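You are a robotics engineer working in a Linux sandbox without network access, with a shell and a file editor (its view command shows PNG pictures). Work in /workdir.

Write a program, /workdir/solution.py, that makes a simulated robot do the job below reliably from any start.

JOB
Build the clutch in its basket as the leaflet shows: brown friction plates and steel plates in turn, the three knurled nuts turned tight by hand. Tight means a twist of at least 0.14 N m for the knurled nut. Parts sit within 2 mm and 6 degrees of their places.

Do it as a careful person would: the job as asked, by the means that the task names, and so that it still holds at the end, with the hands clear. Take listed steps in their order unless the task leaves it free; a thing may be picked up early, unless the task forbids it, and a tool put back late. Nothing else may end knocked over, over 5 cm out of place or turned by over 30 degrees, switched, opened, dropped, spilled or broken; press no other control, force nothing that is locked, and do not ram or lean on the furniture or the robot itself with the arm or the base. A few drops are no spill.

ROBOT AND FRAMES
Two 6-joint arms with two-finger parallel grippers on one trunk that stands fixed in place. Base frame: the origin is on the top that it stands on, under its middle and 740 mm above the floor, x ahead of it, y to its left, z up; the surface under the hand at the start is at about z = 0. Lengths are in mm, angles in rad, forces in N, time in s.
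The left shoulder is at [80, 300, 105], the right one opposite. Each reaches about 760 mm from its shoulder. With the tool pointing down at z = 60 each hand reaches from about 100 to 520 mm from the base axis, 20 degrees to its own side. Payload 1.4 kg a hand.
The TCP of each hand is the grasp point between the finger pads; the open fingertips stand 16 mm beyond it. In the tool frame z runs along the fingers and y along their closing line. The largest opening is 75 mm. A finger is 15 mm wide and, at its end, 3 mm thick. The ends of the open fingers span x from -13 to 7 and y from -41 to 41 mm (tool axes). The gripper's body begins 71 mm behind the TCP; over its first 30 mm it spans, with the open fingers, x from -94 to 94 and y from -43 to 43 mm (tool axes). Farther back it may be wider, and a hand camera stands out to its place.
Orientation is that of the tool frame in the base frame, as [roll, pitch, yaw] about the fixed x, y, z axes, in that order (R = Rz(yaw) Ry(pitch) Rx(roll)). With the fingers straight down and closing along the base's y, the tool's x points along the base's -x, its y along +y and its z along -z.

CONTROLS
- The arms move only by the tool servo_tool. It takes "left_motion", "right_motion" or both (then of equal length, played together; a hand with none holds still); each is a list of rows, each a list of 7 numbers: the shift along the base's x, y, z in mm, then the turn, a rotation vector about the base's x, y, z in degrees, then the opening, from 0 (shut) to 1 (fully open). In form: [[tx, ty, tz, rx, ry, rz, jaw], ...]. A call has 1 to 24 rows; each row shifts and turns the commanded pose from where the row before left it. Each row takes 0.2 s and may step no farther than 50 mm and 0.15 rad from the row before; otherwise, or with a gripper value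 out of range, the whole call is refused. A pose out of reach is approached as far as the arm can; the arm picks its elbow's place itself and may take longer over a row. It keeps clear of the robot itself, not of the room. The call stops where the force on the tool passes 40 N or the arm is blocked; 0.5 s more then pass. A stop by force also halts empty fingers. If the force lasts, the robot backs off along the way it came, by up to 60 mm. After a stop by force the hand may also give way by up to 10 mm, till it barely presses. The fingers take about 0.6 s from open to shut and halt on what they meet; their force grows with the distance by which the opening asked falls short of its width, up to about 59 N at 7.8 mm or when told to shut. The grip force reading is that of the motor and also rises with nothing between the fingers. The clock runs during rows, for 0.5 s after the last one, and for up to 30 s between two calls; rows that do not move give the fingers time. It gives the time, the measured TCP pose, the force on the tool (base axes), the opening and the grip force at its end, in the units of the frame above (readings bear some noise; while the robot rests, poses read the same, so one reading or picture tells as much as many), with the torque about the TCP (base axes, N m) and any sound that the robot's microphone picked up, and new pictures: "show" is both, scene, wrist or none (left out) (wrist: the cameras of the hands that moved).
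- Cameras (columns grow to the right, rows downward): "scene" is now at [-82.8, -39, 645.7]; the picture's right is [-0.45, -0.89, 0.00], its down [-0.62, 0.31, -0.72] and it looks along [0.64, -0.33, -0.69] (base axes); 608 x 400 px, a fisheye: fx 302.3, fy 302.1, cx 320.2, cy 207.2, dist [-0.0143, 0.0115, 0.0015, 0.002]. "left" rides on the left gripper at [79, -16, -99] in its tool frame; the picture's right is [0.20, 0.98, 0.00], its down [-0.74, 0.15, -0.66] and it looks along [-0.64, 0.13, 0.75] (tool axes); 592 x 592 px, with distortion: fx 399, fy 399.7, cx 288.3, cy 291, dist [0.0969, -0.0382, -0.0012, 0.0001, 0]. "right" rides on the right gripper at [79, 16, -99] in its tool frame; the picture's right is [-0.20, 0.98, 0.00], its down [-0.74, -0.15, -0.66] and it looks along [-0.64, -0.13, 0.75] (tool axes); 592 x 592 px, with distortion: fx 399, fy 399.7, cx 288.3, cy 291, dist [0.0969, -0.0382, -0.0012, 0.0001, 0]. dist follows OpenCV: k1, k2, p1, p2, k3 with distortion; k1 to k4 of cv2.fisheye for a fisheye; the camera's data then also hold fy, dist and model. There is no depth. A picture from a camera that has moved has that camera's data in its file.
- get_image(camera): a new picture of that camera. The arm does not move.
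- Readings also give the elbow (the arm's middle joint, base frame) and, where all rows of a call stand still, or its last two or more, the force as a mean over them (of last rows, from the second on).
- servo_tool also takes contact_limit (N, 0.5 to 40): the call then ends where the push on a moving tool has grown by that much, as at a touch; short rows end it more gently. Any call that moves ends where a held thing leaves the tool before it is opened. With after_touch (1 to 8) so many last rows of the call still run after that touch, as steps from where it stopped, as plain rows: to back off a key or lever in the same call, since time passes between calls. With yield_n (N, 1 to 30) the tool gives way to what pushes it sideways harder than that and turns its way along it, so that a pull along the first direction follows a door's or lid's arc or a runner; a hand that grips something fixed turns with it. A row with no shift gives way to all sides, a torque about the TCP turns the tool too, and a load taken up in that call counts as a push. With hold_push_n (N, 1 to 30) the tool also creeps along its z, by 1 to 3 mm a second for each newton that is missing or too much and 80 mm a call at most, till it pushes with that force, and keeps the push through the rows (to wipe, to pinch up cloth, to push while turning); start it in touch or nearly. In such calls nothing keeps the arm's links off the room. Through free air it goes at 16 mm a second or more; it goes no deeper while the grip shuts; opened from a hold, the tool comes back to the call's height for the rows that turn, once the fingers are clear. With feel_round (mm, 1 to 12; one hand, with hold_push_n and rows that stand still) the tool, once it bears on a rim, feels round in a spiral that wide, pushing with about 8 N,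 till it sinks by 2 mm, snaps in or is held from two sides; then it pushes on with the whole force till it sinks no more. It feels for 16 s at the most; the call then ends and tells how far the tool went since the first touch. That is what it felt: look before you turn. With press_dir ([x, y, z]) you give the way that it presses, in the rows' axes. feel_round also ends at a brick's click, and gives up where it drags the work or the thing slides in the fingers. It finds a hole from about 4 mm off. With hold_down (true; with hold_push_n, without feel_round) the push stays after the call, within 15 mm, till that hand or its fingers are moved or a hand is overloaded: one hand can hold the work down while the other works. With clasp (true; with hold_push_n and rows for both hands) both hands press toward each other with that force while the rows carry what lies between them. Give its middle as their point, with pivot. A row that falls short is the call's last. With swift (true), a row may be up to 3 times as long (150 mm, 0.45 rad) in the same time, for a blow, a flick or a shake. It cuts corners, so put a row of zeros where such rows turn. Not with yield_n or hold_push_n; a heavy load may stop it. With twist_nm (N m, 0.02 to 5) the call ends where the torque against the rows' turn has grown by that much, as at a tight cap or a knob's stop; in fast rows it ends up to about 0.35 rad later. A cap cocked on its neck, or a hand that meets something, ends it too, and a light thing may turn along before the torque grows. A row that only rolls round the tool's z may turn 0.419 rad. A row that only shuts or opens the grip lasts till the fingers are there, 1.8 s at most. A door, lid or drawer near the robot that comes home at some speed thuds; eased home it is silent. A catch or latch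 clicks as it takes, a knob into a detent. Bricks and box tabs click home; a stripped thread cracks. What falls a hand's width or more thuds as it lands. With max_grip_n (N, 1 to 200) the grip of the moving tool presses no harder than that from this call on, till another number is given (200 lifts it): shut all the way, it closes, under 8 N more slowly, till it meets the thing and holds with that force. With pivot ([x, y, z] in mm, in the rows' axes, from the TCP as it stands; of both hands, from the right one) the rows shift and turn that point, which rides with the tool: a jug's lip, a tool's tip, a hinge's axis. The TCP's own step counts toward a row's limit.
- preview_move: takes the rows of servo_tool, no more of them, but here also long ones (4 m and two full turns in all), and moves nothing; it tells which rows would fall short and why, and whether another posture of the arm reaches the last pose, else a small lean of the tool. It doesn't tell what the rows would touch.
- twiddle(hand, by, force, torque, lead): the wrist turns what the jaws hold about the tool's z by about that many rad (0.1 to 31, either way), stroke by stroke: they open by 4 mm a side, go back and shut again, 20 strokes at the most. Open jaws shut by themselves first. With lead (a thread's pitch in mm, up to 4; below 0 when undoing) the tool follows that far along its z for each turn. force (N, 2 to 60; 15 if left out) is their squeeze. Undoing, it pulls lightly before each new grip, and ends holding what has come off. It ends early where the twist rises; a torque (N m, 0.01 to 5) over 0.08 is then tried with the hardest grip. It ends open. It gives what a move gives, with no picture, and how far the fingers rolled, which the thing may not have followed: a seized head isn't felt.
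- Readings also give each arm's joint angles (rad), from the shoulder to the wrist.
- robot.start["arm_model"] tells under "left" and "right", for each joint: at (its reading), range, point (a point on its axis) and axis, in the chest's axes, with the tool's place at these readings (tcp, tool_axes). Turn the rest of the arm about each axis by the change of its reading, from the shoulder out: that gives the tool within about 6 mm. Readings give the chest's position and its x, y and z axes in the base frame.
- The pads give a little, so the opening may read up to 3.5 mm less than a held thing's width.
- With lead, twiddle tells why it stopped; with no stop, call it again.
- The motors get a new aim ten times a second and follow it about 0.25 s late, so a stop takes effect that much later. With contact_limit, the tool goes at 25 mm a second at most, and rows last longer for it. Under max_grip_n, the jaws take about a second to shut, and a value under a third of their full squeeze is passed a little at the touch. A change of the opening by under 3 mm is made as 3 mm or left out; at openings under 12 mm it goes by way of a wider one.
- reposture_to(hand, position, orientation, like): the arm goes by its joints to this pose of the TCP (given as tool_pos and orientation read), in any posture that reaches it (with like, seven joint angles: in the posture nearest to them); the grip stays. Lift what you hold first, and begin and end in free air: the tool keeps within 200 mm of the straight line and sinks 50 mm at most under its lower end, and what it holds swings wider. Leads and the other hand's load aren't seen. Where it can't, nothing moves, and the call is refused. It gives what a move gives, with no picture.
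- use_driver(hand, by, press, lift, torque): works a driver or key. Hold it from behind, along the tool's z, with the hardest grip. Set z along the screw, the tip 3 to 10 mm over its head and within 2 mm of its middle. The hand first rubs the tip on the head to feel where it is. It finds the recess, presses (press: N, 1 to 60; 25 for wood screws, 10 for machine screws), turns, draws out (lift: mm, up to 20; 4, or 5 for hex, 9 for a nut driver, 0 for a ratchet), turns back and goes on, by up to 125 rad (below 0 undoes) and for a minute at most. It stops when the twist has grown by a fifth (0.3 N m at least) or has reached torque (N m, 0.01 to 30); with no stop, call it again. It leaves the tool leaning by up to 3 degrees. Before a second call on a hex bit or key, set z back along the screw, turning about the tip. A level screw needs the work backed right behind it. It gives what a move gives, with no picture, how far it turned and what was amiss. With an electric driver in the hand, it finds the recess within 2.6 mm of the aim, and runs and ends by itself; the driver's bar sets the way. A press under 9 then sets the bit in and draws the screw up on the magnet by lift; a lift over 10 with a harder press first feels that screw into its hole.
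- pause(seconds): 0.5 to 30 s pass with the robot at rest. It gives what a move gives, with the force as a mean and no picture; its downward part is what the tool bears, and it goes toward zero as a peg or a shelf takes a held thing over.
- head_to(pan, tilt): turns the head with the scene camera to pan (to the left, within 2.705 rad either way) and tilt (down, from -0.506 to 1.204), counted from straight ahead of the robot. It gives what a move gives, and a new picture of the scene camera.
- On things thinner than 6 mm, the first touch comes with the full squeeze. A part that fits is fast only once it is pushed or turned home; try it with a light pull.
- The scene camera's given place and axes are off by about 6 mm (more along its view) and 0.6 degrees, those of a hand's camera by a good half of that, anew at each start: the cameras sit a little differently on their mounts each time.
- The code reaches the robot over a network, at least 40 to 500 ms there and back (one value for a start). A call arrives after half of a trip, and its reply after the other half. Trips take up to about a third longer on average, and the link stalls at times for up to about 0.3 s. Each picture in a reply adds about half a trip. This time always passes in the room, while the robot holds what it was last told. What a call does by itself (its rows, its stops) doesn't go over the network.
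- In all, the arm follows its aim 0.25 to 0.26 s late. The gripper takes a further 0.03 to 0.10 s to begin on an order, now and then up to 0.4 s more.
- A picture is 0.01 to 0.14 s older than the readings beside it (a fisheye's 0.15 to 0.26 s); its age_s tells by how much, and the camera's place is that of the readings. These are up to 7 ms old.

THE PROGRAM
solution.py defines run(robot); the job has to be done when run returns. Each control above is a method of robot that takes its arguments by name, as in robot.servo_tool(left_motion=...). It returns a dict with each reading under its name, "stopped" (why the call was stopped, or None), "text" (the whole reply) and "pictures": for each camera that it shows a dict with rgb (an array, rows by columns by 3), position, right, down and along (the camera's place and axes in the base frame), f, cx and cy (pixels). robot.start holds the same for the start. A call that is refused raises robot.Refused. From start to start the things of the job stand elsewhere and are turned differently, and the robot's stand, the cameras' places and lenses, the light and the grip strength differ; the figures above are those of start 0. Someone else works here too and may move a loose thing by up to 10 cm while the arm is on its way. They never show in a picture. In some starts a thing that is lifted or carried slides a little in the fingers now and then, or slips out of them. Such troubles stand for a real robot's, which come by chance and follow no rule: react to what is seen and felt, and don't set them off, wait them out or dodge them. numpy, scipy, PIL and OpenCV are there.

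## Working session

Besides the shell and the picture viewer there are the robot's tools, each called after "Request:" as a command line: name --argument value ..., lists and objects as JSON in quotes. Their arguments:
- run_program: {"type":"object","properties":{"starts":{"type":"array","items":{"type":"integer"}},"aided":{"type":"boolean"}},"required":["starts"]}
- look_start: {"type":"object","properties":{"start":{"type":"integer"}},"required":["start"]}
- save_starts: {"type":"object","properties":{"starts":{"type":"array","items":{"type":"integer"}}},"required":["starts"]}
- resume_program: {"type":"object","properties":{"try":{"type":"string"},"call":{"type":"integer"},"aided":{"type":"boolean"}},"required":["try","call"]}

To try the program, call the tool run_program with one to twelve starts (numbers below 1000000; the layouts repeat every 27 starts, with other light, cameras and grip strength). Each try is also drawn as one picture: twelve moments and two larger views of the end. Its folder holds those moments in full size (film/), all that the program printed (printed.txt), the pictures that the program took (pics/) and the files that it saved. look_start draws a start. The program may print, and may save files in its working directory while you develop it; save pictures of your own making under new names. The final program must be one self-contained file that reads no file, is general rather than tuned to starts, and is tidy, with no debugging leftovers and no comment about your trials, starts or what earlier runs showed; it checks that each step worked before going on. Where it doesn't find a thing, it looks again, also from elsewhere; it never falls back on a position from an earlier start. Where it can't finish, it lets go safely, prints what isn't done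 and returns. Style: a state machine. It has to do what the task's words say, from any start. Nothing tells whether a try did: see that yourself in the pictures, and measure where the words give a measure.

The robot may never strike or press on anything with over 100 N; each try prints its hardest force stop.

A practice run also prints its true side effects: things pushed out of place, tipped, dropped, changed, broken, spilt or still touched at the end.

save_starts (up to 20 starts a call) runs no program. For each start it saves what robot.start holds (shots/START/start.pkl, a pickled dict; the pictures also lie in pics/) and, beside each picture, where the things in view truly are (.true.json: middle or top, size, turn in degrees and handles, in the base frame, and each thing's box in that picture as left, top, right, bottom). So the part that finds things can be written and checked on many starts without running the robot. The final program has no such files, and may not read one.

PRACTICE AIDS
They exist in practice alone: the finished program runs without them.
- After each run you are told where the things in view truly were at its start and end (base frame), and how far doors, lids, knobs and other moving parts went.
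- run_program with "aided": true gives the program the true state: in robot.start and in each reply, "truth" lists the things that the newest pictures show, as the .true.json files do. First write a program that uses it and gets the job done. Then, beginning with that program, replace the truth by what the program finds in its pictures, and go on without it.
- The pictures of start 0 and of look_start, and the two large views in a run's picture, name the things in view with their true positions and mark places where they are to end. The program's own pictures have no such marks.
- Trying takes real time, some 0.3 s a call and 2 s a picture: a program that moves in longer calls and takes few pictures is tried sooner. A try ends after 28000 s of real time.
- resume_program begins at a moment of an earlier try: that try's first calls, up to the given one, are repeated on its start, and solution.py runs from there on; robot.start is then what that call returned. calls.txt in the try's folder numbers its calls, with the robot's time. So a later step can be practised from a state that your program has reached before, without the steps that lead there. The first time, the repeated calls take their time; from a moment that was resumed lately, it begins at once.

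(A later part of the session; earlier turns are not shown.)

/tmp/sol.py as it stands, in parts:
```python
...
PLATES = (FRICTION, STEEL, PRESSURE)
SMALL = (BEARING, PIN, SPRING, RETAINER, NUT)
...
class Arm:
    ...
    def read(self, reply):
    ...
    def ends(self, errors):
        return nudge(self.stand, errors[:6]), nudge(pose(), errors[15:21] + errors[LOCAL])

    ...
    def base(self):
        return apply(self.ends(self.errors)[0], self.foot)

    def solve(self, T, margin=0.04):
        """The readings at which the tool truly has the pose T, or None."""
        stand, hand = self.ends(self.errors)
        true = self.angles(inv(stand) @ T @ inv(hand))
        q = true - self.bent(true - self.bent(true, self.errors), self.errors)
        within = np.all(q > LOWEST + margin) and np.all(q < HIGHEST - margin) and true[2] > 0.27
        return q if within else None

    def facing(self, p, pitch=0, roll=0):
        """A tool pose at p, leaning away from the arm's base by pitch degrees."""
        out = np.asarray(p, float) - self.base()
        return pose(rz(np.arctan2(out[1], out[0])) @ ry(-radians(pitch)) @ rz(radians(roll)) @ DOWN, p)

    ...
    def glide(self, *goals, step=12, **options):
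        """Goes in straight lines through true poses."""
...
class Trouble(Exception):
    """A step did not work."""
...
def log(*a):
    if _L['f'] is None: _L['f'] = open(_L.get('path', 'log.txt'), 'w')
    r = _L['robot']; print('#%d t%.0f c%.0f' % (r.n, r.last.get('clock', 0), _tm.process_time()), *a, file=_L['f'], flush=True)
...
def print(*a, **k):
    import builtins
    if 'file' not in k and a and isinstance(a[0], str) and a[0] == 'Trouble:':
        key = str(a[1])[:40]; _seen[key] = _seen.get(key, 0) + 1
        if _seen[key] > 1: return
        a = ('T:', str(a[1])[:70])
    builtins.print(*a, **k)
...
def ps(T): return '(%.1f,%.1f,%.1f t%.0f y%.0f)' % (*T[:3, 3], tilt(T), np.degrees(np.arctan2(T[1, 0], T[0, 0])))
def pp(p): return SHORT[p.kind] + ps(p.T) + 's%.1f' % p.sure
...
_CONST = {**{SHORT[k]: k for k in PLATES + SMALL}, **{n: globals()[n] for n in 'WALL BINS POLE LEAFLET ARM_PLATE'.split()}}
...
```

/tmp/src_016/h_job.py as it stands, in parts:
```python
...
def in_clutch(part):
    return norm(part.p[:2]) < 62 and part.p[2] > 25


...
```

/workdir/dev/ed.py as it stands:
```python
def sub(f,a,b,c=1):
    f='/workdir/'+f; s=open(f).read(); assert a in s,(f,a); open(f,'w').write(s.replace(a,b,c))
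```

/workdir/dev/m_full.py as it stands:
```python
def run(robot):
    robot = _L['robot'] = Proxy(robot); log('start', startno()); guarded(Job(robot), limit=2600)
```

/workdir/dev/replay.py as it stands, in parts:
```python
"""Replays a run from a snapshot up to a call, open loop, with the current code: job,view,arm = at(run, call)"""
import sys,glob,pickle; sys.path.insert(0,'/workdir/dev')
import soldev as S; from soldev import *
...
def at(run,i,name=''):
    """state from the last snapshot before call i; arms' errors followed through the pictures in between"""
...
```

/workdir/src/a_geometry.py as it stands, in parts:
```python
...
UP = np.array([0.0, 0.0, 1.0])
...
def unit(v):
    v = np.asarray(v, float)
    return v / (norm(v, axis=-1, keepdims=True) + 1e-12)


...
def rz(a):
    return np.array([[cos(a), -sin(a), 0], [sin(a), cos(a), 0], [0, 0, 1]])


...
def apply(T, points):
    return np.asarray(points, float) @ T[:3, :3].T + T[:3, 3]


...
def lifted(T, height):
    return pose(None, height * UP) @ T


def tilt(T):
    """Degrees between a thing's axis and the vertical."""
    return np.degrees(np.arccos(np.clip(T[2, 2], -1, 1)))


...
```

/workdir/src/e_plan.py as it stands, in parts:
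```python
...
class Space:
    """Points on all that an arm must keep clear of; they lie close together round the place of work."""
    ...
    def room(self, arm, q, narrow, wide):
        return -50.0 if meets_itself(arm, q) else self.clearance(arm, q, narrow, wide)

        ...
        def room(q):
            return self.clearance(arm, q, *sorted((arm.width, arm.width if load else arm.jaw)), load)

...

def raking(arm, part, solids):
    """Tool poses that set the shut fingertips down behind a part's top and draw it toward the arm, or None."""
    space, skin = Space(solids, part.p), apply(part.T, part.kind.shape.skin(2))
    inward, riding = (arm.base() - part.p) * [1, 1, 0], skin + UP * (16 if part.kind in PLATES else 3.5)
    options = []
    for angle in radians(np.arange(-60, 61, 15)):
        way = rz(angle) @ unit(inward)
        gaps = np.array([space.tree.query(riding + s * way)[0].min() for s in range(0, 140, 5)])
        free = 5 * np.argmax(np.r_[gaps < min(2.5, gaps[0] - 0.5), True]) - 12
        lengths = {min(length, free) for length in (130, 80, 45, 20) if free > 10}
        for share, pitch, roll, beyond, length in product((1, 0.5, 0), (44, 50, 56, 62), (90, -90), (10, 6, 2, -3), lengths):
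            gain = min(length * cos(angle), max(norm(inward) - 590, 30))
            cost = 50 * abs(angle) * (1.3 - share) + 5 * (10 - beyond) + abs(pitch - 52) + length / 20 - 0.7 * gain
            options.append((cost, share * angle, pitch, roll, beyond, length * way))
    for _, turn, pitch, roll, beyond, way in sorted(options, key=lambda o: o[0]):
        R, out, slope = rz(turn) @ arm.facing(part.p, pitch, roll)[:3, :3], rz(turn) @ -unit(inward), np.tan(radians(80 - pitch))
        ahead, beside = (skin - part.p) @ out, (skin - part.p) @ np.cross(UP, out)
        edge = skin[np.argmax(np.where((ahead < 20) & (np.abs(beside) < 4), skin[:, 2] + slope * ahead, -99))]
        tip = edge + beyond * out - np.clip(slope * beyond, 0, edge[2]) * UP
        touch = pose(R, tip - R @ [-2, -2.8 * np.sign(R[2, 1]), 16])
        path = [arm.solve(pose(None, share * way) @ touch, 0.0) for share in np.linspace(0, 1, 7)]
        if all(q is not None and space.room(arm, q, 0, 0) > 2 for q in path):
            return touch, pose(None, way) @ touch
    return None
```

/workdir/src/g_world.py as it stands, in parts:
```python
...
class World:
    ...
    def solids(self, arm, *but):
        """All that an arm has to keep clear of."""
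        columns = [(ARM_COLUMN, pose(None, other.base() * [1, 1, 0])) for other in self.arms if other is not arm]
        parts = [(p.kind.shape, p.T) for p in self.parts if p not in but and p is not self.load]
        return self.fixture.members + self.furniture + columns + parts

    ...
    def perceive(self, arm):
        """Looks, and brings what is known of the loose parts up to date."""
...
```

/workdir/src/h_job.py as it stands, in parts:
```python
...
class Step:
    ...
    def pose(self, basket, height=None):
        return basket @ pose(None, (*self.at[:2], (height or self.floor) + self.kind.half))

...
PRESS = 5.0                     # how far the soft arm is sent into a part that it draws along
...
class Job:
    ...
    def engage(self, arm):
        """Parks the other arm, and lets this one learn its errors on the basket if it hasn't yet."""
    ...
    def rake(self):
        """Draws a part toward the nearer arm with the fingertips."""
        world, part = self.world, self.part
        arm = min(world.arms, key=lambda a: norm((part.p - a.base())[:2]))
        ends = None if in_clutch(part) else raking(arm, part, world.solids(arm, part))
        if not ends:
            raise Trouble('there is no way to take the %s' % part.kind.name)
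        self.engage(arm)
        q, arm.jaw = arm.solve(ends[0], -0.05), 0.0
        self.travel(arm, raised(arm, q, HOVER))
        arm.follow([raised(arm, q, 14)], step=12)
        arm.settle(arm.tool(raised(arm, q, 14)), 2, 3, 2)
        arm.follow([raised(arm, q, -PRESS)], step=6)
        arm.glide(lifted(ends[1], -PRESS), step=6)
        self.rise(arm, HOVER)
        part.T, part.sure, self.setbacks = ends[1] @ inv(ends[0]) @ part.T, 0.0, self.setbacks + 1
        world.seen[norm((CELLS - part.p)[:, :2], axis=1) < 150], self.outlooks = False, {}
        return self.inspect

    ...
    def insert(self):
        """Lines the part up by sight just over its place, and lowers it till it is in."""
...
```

```bash
cd /workdir; cp src/e_plan.py /tmp/e_plan_old.py; python - <<'E'
s=open('/workdir/src/e_plan.py').read()
i=s.index('def raking(')
s=s[:i]+'''def raking(arm, part, solids):
    """How the shut fingertips, set down behind a part's top, draw it toward the arm.

    Gives their first and last pose and the part's way, or None. A part on its side rolls along under the fingers,
    so they begin that much farther behind it; were it to get out under their tips, it would spring away.
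    """
    space, skin = Space(solids, part.p), apply(part.T, part.kind.shape.skin(2))
    inward, riding = (arm.base() - part.p) * [1, 1, 0], skin + UP * (16 if part.kind in PLATES else 3.5)
    rolls = part.kind in SMALL and 60 < tilt(part.T) < 120
    across = rolls * unit(np.cross(UP, part.T[:3, 2]))
    strokes, margins = ((45, 30, 23, 17, 12, 7), (9, 6)) if rolls else ((130, 80, 45, 20), (10, 6, 2, -3))
    options = []
    for angle in radians(np.arange(-60, 61, 15)):
        way = rz(angle) @ unit(inward)
        gaps = np.array([space.tree.query(riding + s * way)[0].min() for s in range(0, 140, 5)])
        free = 5 * np.argmax(np.r_[gaps < min(2.5, gaps[0] - 0.5), True]) - 12
        lengths = {min(length, free) for length in strokes if free > 10}
        askew = abs(way @ across) * norm(np.cross(way, across))
        for share, pitch, roll, beyond, length in product((1, 0.5, 0), (44, 50, 56, 59, 62), (90, -90), margins, lengths):
            gain = min(length * cos(angle), max(norm(inward) - 590, 30))
            cost = 50 * abs(angle) * (1.3 - share) + 100 * askew - 5 * beyond + abs(pitch - 52) + length / 20
            options.append((cost - (2 if rolls else 0.7) * gain, share * angle, pitch, roll, beyond, length * way))
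    for _, turn, pitch, roll, beyond, way in sorted(options, key=lambda o: o[0]):
        R, out, slope = rz(turn) @ arm.facing(part.p, pitch, roll)[:3, :3], rz(turn) @ -unit(inward), np.tan(radians(80 - pitch))
        ahead, beside = (skin - part.p) @ out, (skin - part.p) @ np.cross(UP, out)
        k = np.argmax(np.where((ahead < 20) & (np.abs(beside) < 7), skin[:, 2] + slope * ahead, -99))
        edge, slip = np.r_[(part.p + ahead[k] * out)[:2], skin[k, 2]], across * (across @ way)
        behind = beyond - slip @ out
        if rolls and (slope * behind > edge[2] or not -0.7 * behind < slip @ R[:, 0] < 6):
            continue
        first, last = (pose(R, edge + beyond * out + shift - np.clip(slope * depth, 0, edge[2]) * UP
                            - R @ [-2, -2.8 * np.sign(R[2, 1]), 16]) for shift, depth in ((-slip, behind), (way, beyond)))
        path = [arm.solve(first + share * (last - first), 0.0) for share in np.linspace(0, 1, 7)]
        if all(q is not None and space.room(arm, q, 0, 0) > 2 for q in path):
            return first, last, way
    return None
'''
open('/workdir/src/e_plan.py','w').write(s)
import sys; sys.path.insert(0,'/workdir/dev')
from ed import sub
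sub('src/h_job.py','''        ends = None if in_clutch(part) else raking(arm, part, world.solids(arm, part))
        if not ends:
            raise Trouble('there is no way to take the %s' % part.kind.name)
        self.engage(arm)
        q, arm.jaw = arm.solve(ends[0], -0.05), 0.0
''','''        stroke = None if in_clutch(part) else raking(arm, part, world.solids(arm, part))
        if not stroke:
            raise Trouble('there is no way to take the %s' % part.kind.name)
        first, last, way = stroke
        self.engage(arm)
        q, arm.jaw = arm.solve(first, -0.05), 0.0
''')
sub('src/h_job.py',"arm.glide(lifted(ends[1], -PRESS), step=6)","arm.glide(lifted(last, -PRESS), step=6)")
sub('src/h_job.py',"ends[1] @ inv(ends[0]) @ part.T, 0.0","pose(None, way) @ part.T, 0.0")
E
./build.sh dev/m_full.py
cat > /tmp/r1.py <<'E'
import sys,re,time; sys.path.insert(0,'/workdir/dev')
from replay import *
for run in sys.argv[1:]:
  for l in open(f'/workdir/runs/{run}/log.txt'):
    m=re.match(r'#(\d+).*== rake (\w+)\((\S+),(\S+),(\S+) t(\d+) y(-?\d+)\)',l)
    if not m: continue
    i=int(m[1])
    if run=='023_start154' and i>210: break
    job,view,arm=at(run,i,'choose');w=job.world
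    p=np.array([float(x) for x in m.groups()[2:5]]);kind=S._CONST[m[2]]
    w.perceive(arm)
    part=min((q for q in w.parts if q.kind is kind),key=lambda q:norm(q.p-p))
    t=time.time();r=raking(arm,part,w.solids(arm,part))
    print(run[4:],i,pp(part),'r %.0f'%norm((part.p-arm.base())[:2]),r and (ps(r[0]),ps(r[1]),r[2][:2],arm.solve(r[0],-.1)),'%.1fs'%(time.time()-t))
E
python /tmp/r1.py 023_start154 019_start100 023_start132 023_start149 023_start150 023_start144 023_start139 023_start142
```

```text
start154 204 pin(175.0,-357.2,7.5 t90 y-172)s1.7 r 725 ('(178.7,-364.8,18.8 t124 y26)', '(176.3,-351.0,21.8 t124 y26)', array([-1.37,  6.87]), array([-0.09,  1.33,  0.52,  0.27,  1.75,  1.68])) 0.3s
start100 207 pin(175.2,-359.7,7.5 t91 y-170)s1.7 r 726 ('(177.1,-365.2,20.3 t124 y26)', '(175.4,-351.4,23.1 t124 y26)', array([-1.35,  6.87]), array([-0.09,  1.32,  0.55,  0.26,  1.76,  1.68])) 0.3s
start100 218 pin(175.2,-354.5,7.5 t90 y-177)s1.7 r 722 ('(179.3,-364.6,18.3 t124 y26)', '(177.7,-350.8,21.1 t124 y26)', array([-1.38,  6.86]), array([-0.09,  1.33,  0.52,  0.27,  1.75,  1.68])) 0.3s
start100 226 pin(173.6,-346.5,7.5 t90 y-177)s1.9 r 716 ('(176.5,-354.4,18.9 t124 y19)', '(176.5,-340.4,21.8 t124 y19)', array([0.4 , 6.99]), array([-0.05,  1.26,  0.67,  0.23,  1.89,  1.77])) 0.2s
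start100 234 pin(177.8,-336.1,7.5 t91 y178)s1.9 r 711 ('(180.7,-342.7,18.7 t124 y13)', '(178.2,-328.9,21.8 t124 y13)', array([-1.52,  6.83]), array([-0.  ,  1.25,  0.67,  0.27,  2.02,  1.88])) 0.2s
start100 248 pin(174.0,-314.4,7.5 t90 y-19)s1.9 r 692 ('(175.9,-324.4,19.3 t124 y21)', '(177.5,-310.7,21.9 t124 y21)', array([0.18, 7.  ]), array([-0.02,  1.1 ,  0.97,  0.07,  1.89,  1.77])) 0.3s
start100 263 pin(172.3,-295.0,7.5 t90 y5)s1.8 r 677 ('(178.3,-318.1,13.3 t130 y-135)', '(176.0,-284.5,21.2 t130 y-135)', array([ 0.13, 17.  ]), array([ 0.04,  1.2 ,  0.73,  0.29,  1.6 , -1.57])) 0.3s
start100 275 pin(169.0,-264.2,7.4 t90 y-162)s1.9 r 653 ('(169.2,-271.5,19.0 t130 y-156)', '(167.1,-258.1,22.8 t130 y-156)', array([-0.15,  7.  ]), array([ 0.16,  1.15,  0.78,  0.37,  1.95, -1.23])) 0.4s
start100 283 pin(168.0,-255.9,7.4 t90 y-166)s2.1 r 647 ('(171.5,-272.4,14.4 t130 y-148)', '(165.2,-249.3,21.0 t130 y-148)', array([-3.45, 11.49]), array([ 0.14,  1.08,  0.96,  0.22,  1.84, -1.35])) 0.5s
start100 301 pin(172.3,-257.2,7.4 t91 y-142)s2.0 r 651 ('(178.8,-262.9,18.0 t130 y24)', '(175.0,-251.8,21.0 t130 y24)', array([-0.23,  7.  ]), array([0.04, 0.94, 1.21, 0.1 , 1.85, 1.81])) 0.3s
start100 314 pin(171.3,-205.4,7.5 t90 y22)s2.1 r 616 ('(175.7,-209.1,19.7 t130 y20)', '(174.2,-197.3,22.9 t130 y20)', array([1.17, 6.9 ]), array([0.13, 0.8 , 1.44, 0.06, 1.98, 1.93])) 0.3s
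start100 691 nut(221.0,-261.0,6.6 t2 y-1)s2.2 r 690 ('(229.1,-265.4,20.4 t130 y49)', '(185.1,-227.7,20.4 t130 y49)', array([-44.06,  37.71]), array([-0.  ,  1.19,  0.72,  0.3 ,  1.5 ,  1.49])) 0.2s
start132 134 PP(-50.6,-379.5,16.8 t8 y-3)s2.1 r 647 ('(-45.5,-395.3,31.2 t130 y-155)', '(-78.9,-322.6,31.2 t130 y-155)', array([-33.4 ,  72.69]), array([-0.27,  0.98,  1.1 ,  0.25,  1.66, -1.44])) 1.4s
start132 177 bear(-112.3,-192.3,12.2 t44 y-36)s2.1 r 451 ('(-111.5,-189.7,29.7 t130 y27)', '(-132.2,-149.7,29.7 t130 y27)', array([-20.73,  39.94]), array([-0.43,  0.27,  2.32, -0.23,  1.5 ,  1.58])) 0.2s
start132 627 nut(102.2,-290.1,9.9 t90 y55)s2.2 r 653 ('(104.3,-294.8,25.0 t121 y-155)', '(96.8,-283.5,27.5 t121 y-155)', array([-2.99,  6.33]), array([ 0.07,  1.02,  1.18,  0.01,  1.95, -1.26])) 1.9s
start132 641 nut(92.7,-279.2,9.9 t90 y-138)s2.2 r 639 ('(98.1,-288.5,21.7 t130 y-140)', '(89.0,-277.9,25.7 t130 y-140)', array([-4.52,  5.34]), array([ 0.01,  0.93,  1.23,  0.17,  1.66, -1.42])) 0.6s
start132 650 nut(74.6,-259.0,9.9 t90 y41)s2.3 r 612 ('(91.8,-275.6,16.2 t124 y40)', '(61.7,-240.8,26.4 t124 y40)', array([-14.84,  17.57]), array([-0.16,  0.87,  1.46, -0.1 ,  1.53,  1.62])) 0.4s
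start132 658 nut(49.4,-234.1,9.9 t90 y-140)s2.2 r 576 ('(61.1,-251.0,15.9 t130 y-140)', '(39.2,-225.1,25.7 t130 y-140)', array([-10.9 ,  13.05]), array([ 0.01,  0.75,  1.61, -0.02,  1.67, -1.42])) 0.3s
start149 266 pin(185.4,-298.7,10.2 t1 y1)s1.9 r 712 ('(189.3,-301.3,27.3 t124 y30)', '(171.5,-235.6,27.3 t124 y30)', array([-17.74,  65.64]), array([-0.01,  1.18,  0.8 ,  0.25,  1.75,  1.69])) 0.2s
start149 641 nut(216.5,-251.3,6.9 t1 y-1)s1.9 r 703 ('(223.9,-255.0,20.7 t124 y50)', '(183.5,-220.6,20.7 t124 y50)', array([-40.39,  34.32]), array([0.  , 1.21, 0.77, 0.24, 1.49, 1.51])) 0.2s
start150 442 nut(227.3,-232.9,6.9 t1 y-0)s1.9 r 677 ('(235.7,-237.0,20.7 t130 y51)', '(186.4,-197.8,20.7 t130 y51)', array([-49.29,  39.24]), array([0.04, 1.11, 0.88, 0.23, 1.52, 1.55])) 0.1s
start144 529 nut(100.5,-176.4,9.9 t90 y-57)s2.2 r 333 ('(104.6,-174.8,25.1 t121 y-86)', '(92.9,-182.5,27.5 t121 y-86)', array([-5.79, -3.94]), array([ 0.29, -0.01,  2.89, -0.76,  1.73, -1.5 ])) 1.3s
start139 212 pin(-41.5,-432.9,10.2 t0 y-0)s2.2 r 676 ('(-41.3,-438.7,27.1 t130 y-157)', '(-83.4,-339.3,27.1 t130 y-157)', array([-42.18,  99.42]), array([-0.3 ,  1.08,  0.92,  0.23,  1.67, -1.5 ])) 0.1s
start142 189 PP(11.0,-366.7,16.6 t9 y73)s2.1 r 643 ('(17.4,-382.1,30.8 t130 y-151)', '(-21.7,-312.3,30.8 t130 y-151)', array([-39.11,  69.79]), array([-0.19,  0.96,  1.12,  0.17,  1.65, -1.45])) 1.5s
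```

```bash
cd /workdir; python - <<'E'
import sys; sys.path.insert(0,'/workdir/dev')
from ed import sub
sub('src/e_plan.py','''            cost = 50 * abs(angle) * (1.3 - share) + 100 * askew - 5 * beyond + abs(pitch - 52) + length / 20
            options.append((cost - (2 if rolls else 0.7) * gain, share * angle, pitch, roll, beyond, length * way))
''','''            cost = 60 * askew - 3 * gain if rolls else 50 * abs(angle) * (1.3 - share) - 0.7 * gain
            options.append((cost - 5 * beyond + abs(pitch - 52) + length / 20, share * angle, pitch, roll, beyond, length * way))
''')
E
./build.sh dev/m_full.py;python /tmp/r1.py 023_start154 019_start100 023_start132  023_start144 | grep -E "pin|t90"
```

```text
start154 204 pin(175.0,-357.2,7.5 t90 y-172)s1.7 r 725 ('(178.7,-364.8,18.8 t124 y26)', '(176.3,-351.0,21.8 t124 y26)', array([-1.37,  6.87]), array([-0.09,  1.33,  0.52,  0.27,  1.75,  1.68])) 0.4s
start100 207 pin(175.2,-359.7,7.5 t91 y-170)s1.7 r 726 ('(177.1,-365.2,20.3 t124 y26)', '(175.4,-351.4,23.1 t124 y26)', array([-1.35,  6.87]), array([-0.09,  1.32,  0.55,  0.26,  1.76,  1.68])) 0.4s
start100 218 pin(175.2,-354.5,7.5 t90 y-177)s1.7 r 722 ('(179.3,-364.6,18.3 t124 y26)', '(177.7,-350.8,21.1 t124 y26)', array([-1.38,  6.86]), array([-0.09,  1.33,  0.52,  0.27,  1.75,  1.68])) 0.3s
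start100 226 pin(173.6,-346.5,7.5 t90 y-177)s1.9 r 716 ('(176.5,-354.4,18.9 t124 y19)', '(176.5,-340.4,21.8 t124 y19)', array([0.4 , 6.99]), array([-0.05,  1.26,  0.67,  0.23,  1.89,  1.77])) 0.2s
start100 234 pin(177.8,-336.1,7.5 t91 y178)s1.9 r 711 ('(180.7,-342.7,18.7 t124 y13)', '(178.2,-328.9,21.8 t124 y13)', array([-1.52,  6.83]), array([-0.  ,  1.25,  0.67,  0.27,  2.02,  1.88])) 0.3s
start100 248 pin(174.0,-314.4,7.5 t90 y-19)s1.9 r 692 ('(175.2,-332.7,18.0 t130 y-136)', '(178.0,-309.2,21.9 t130 y-136)', array([ 0.31, 12.  ]), array([ 0.02,  1.28,  0.56,  0.39,  1.6 , -1.57])) 0.2s
start100 263 pin(172.3,-295.0,7.5 t90 y5)s1.8 r 677 ('(178.3,-318.1,13.3 t130 y-135)', '(176.0,-284.5,21.2 t130 y-135)', array([ 0.13, 17.  ]), array([ 0.04,  1.2 ,  0.73,  0.29,  1.6 , -1.57])) 0.2s
start100 275 pin(169.0,-264.2,7.4 t90 y-162)s1.9 r 653 ('(174.3,-276.5,17.7 t130 y-134)', '(172.1,-263.1,21.1 t130 y-134)', array([-0.15,  7.  ]), array([ 0.08,  1.  ,  1.1 ,  0.13,  1.61, -1.56])) 0.3s
start100 283 pin(168.0,-255.9,7.4 t90 y-166)s2.1 r 647 ('(171.5,-272.4,14.4 t130 y-148)', '(165.2,-249.3,21.0 t130 y-148)', array([-3.45, 11.49]), array([ 0.14,  1.08,  0.96,  0.22,  1.84, -1.35])) 1.2s
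start100 301 pin(172.3,-257.2,7.4 t91 y-142)s2.0 r 651 ('(182.4,-265.3,15.2 t130 y47)', '(179.7,-241.3,20.9 t130 y47)', array([ 3.86, 16.56]), array([-0.06,  1.  ,  1.12,  0.09,  1.48,  1.49])) 0.3s
start100 314 pin(171.3,-205.4,7.5 t90 y22)s2.1 r 616 ('(182.3,-216.4,15.1 t130 y50)', '(179.8,-196.3,20.2 t130 y50)', array([ 2.01, 11.83]), array([-0.01,  0.87,  1.37, -0.01,  1.48,  1.48])) 0.2s
start132 627 nut(102.2,-290.1,9.9 t90 y55)s2.2 r 653 ('(104.7,-297.8,24.4 t121 y-170)', '(99.5,-286.4,26.3 t121 y-170)', array([-1.25,  6.89]), array([ 0.11,  1.2 ,  0.8 ,  0.3 ,  2.2 , -1.06])) 2.6s
start132 641 nut(92.7,-279.2,9.9 t90 y-138)s2.2 r 639 ('(98.1,-288.5,21.7 t130 y-140)', '(89.0,-277.9,25.7 t130 y-140)', array([-4.52,  5.34]), array([ 0.01,  0.93,  1.23,  0.17,  1.66, -1.42])) 1.4s
start132 650 nut(74.6,-259.0,9.9 t90 y41)s2.3 r 612 ('(94.5,-278.6,14.4 t124 y40)', '(55.3,-233.1,27.7 t124 y40)', array([-19.36,  22.92]), array([-0.16,  0.89,  1.44, -0.09,  1.53,  1.62])) 0.4s
start132 658 nut(49.4,-234.1,9.9 t90 y-140)s2.2 r 576 ('(63.1,-253.3,14.1 t130 y-140)', '(33.4,-218.1,27.4 t130 y-140)', array([-14.75,  17.65]), array([ 0.01,  0.76,  1.59, -0.02,  1.67, -1.42])) 0.4s
start144 529 nut(100.5,-176.4,9.9 t90 y-57)s2.2 r 333 ('(104.6,-174.8,25.1 t121 y-86)', '(92.9,-182.5,27.5 t121 y-86)', array([-5.79, -3.94]), array([ 0.29, -0.01,  2.89, -0.76,  1.73, -1.5 ])) 1.4s
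```

```bash
cd /workdir && ls && wc -l src/*.py && cat build.sh
```

```text
build.sh
dev
keep
pics
runs
shots
solution.py
src
start0
   106 src/a_geometry.py
   271 src/b_shapes.py
   213 src/c_vision.py
   191 src/d_arm.py
   466 src/e_plan.py
   313 src/f_find.py
   338 src/g_world.py
   555 src/h_job.py
  2453 total
#!/bin/bash
# build.sh [dev main file]  -> solution.py ; dev/sol.py = src only ; dev/soldev.py = src + trace
cd /workdir
cat src/[a-z]_*.py > dev/sol.py
cat dev/sol.py dev/logproxy.py dev/trace.py > dev/soldev.py
if [ -n "$1" ]; then cat dev/soldev.py "$1" > /tmp/sol.py; else cp dev/sol.py /tmp/sol.py; fi
python -m py_compile /tmp/sol.py && cp /tmp/sol.py solution.py
```

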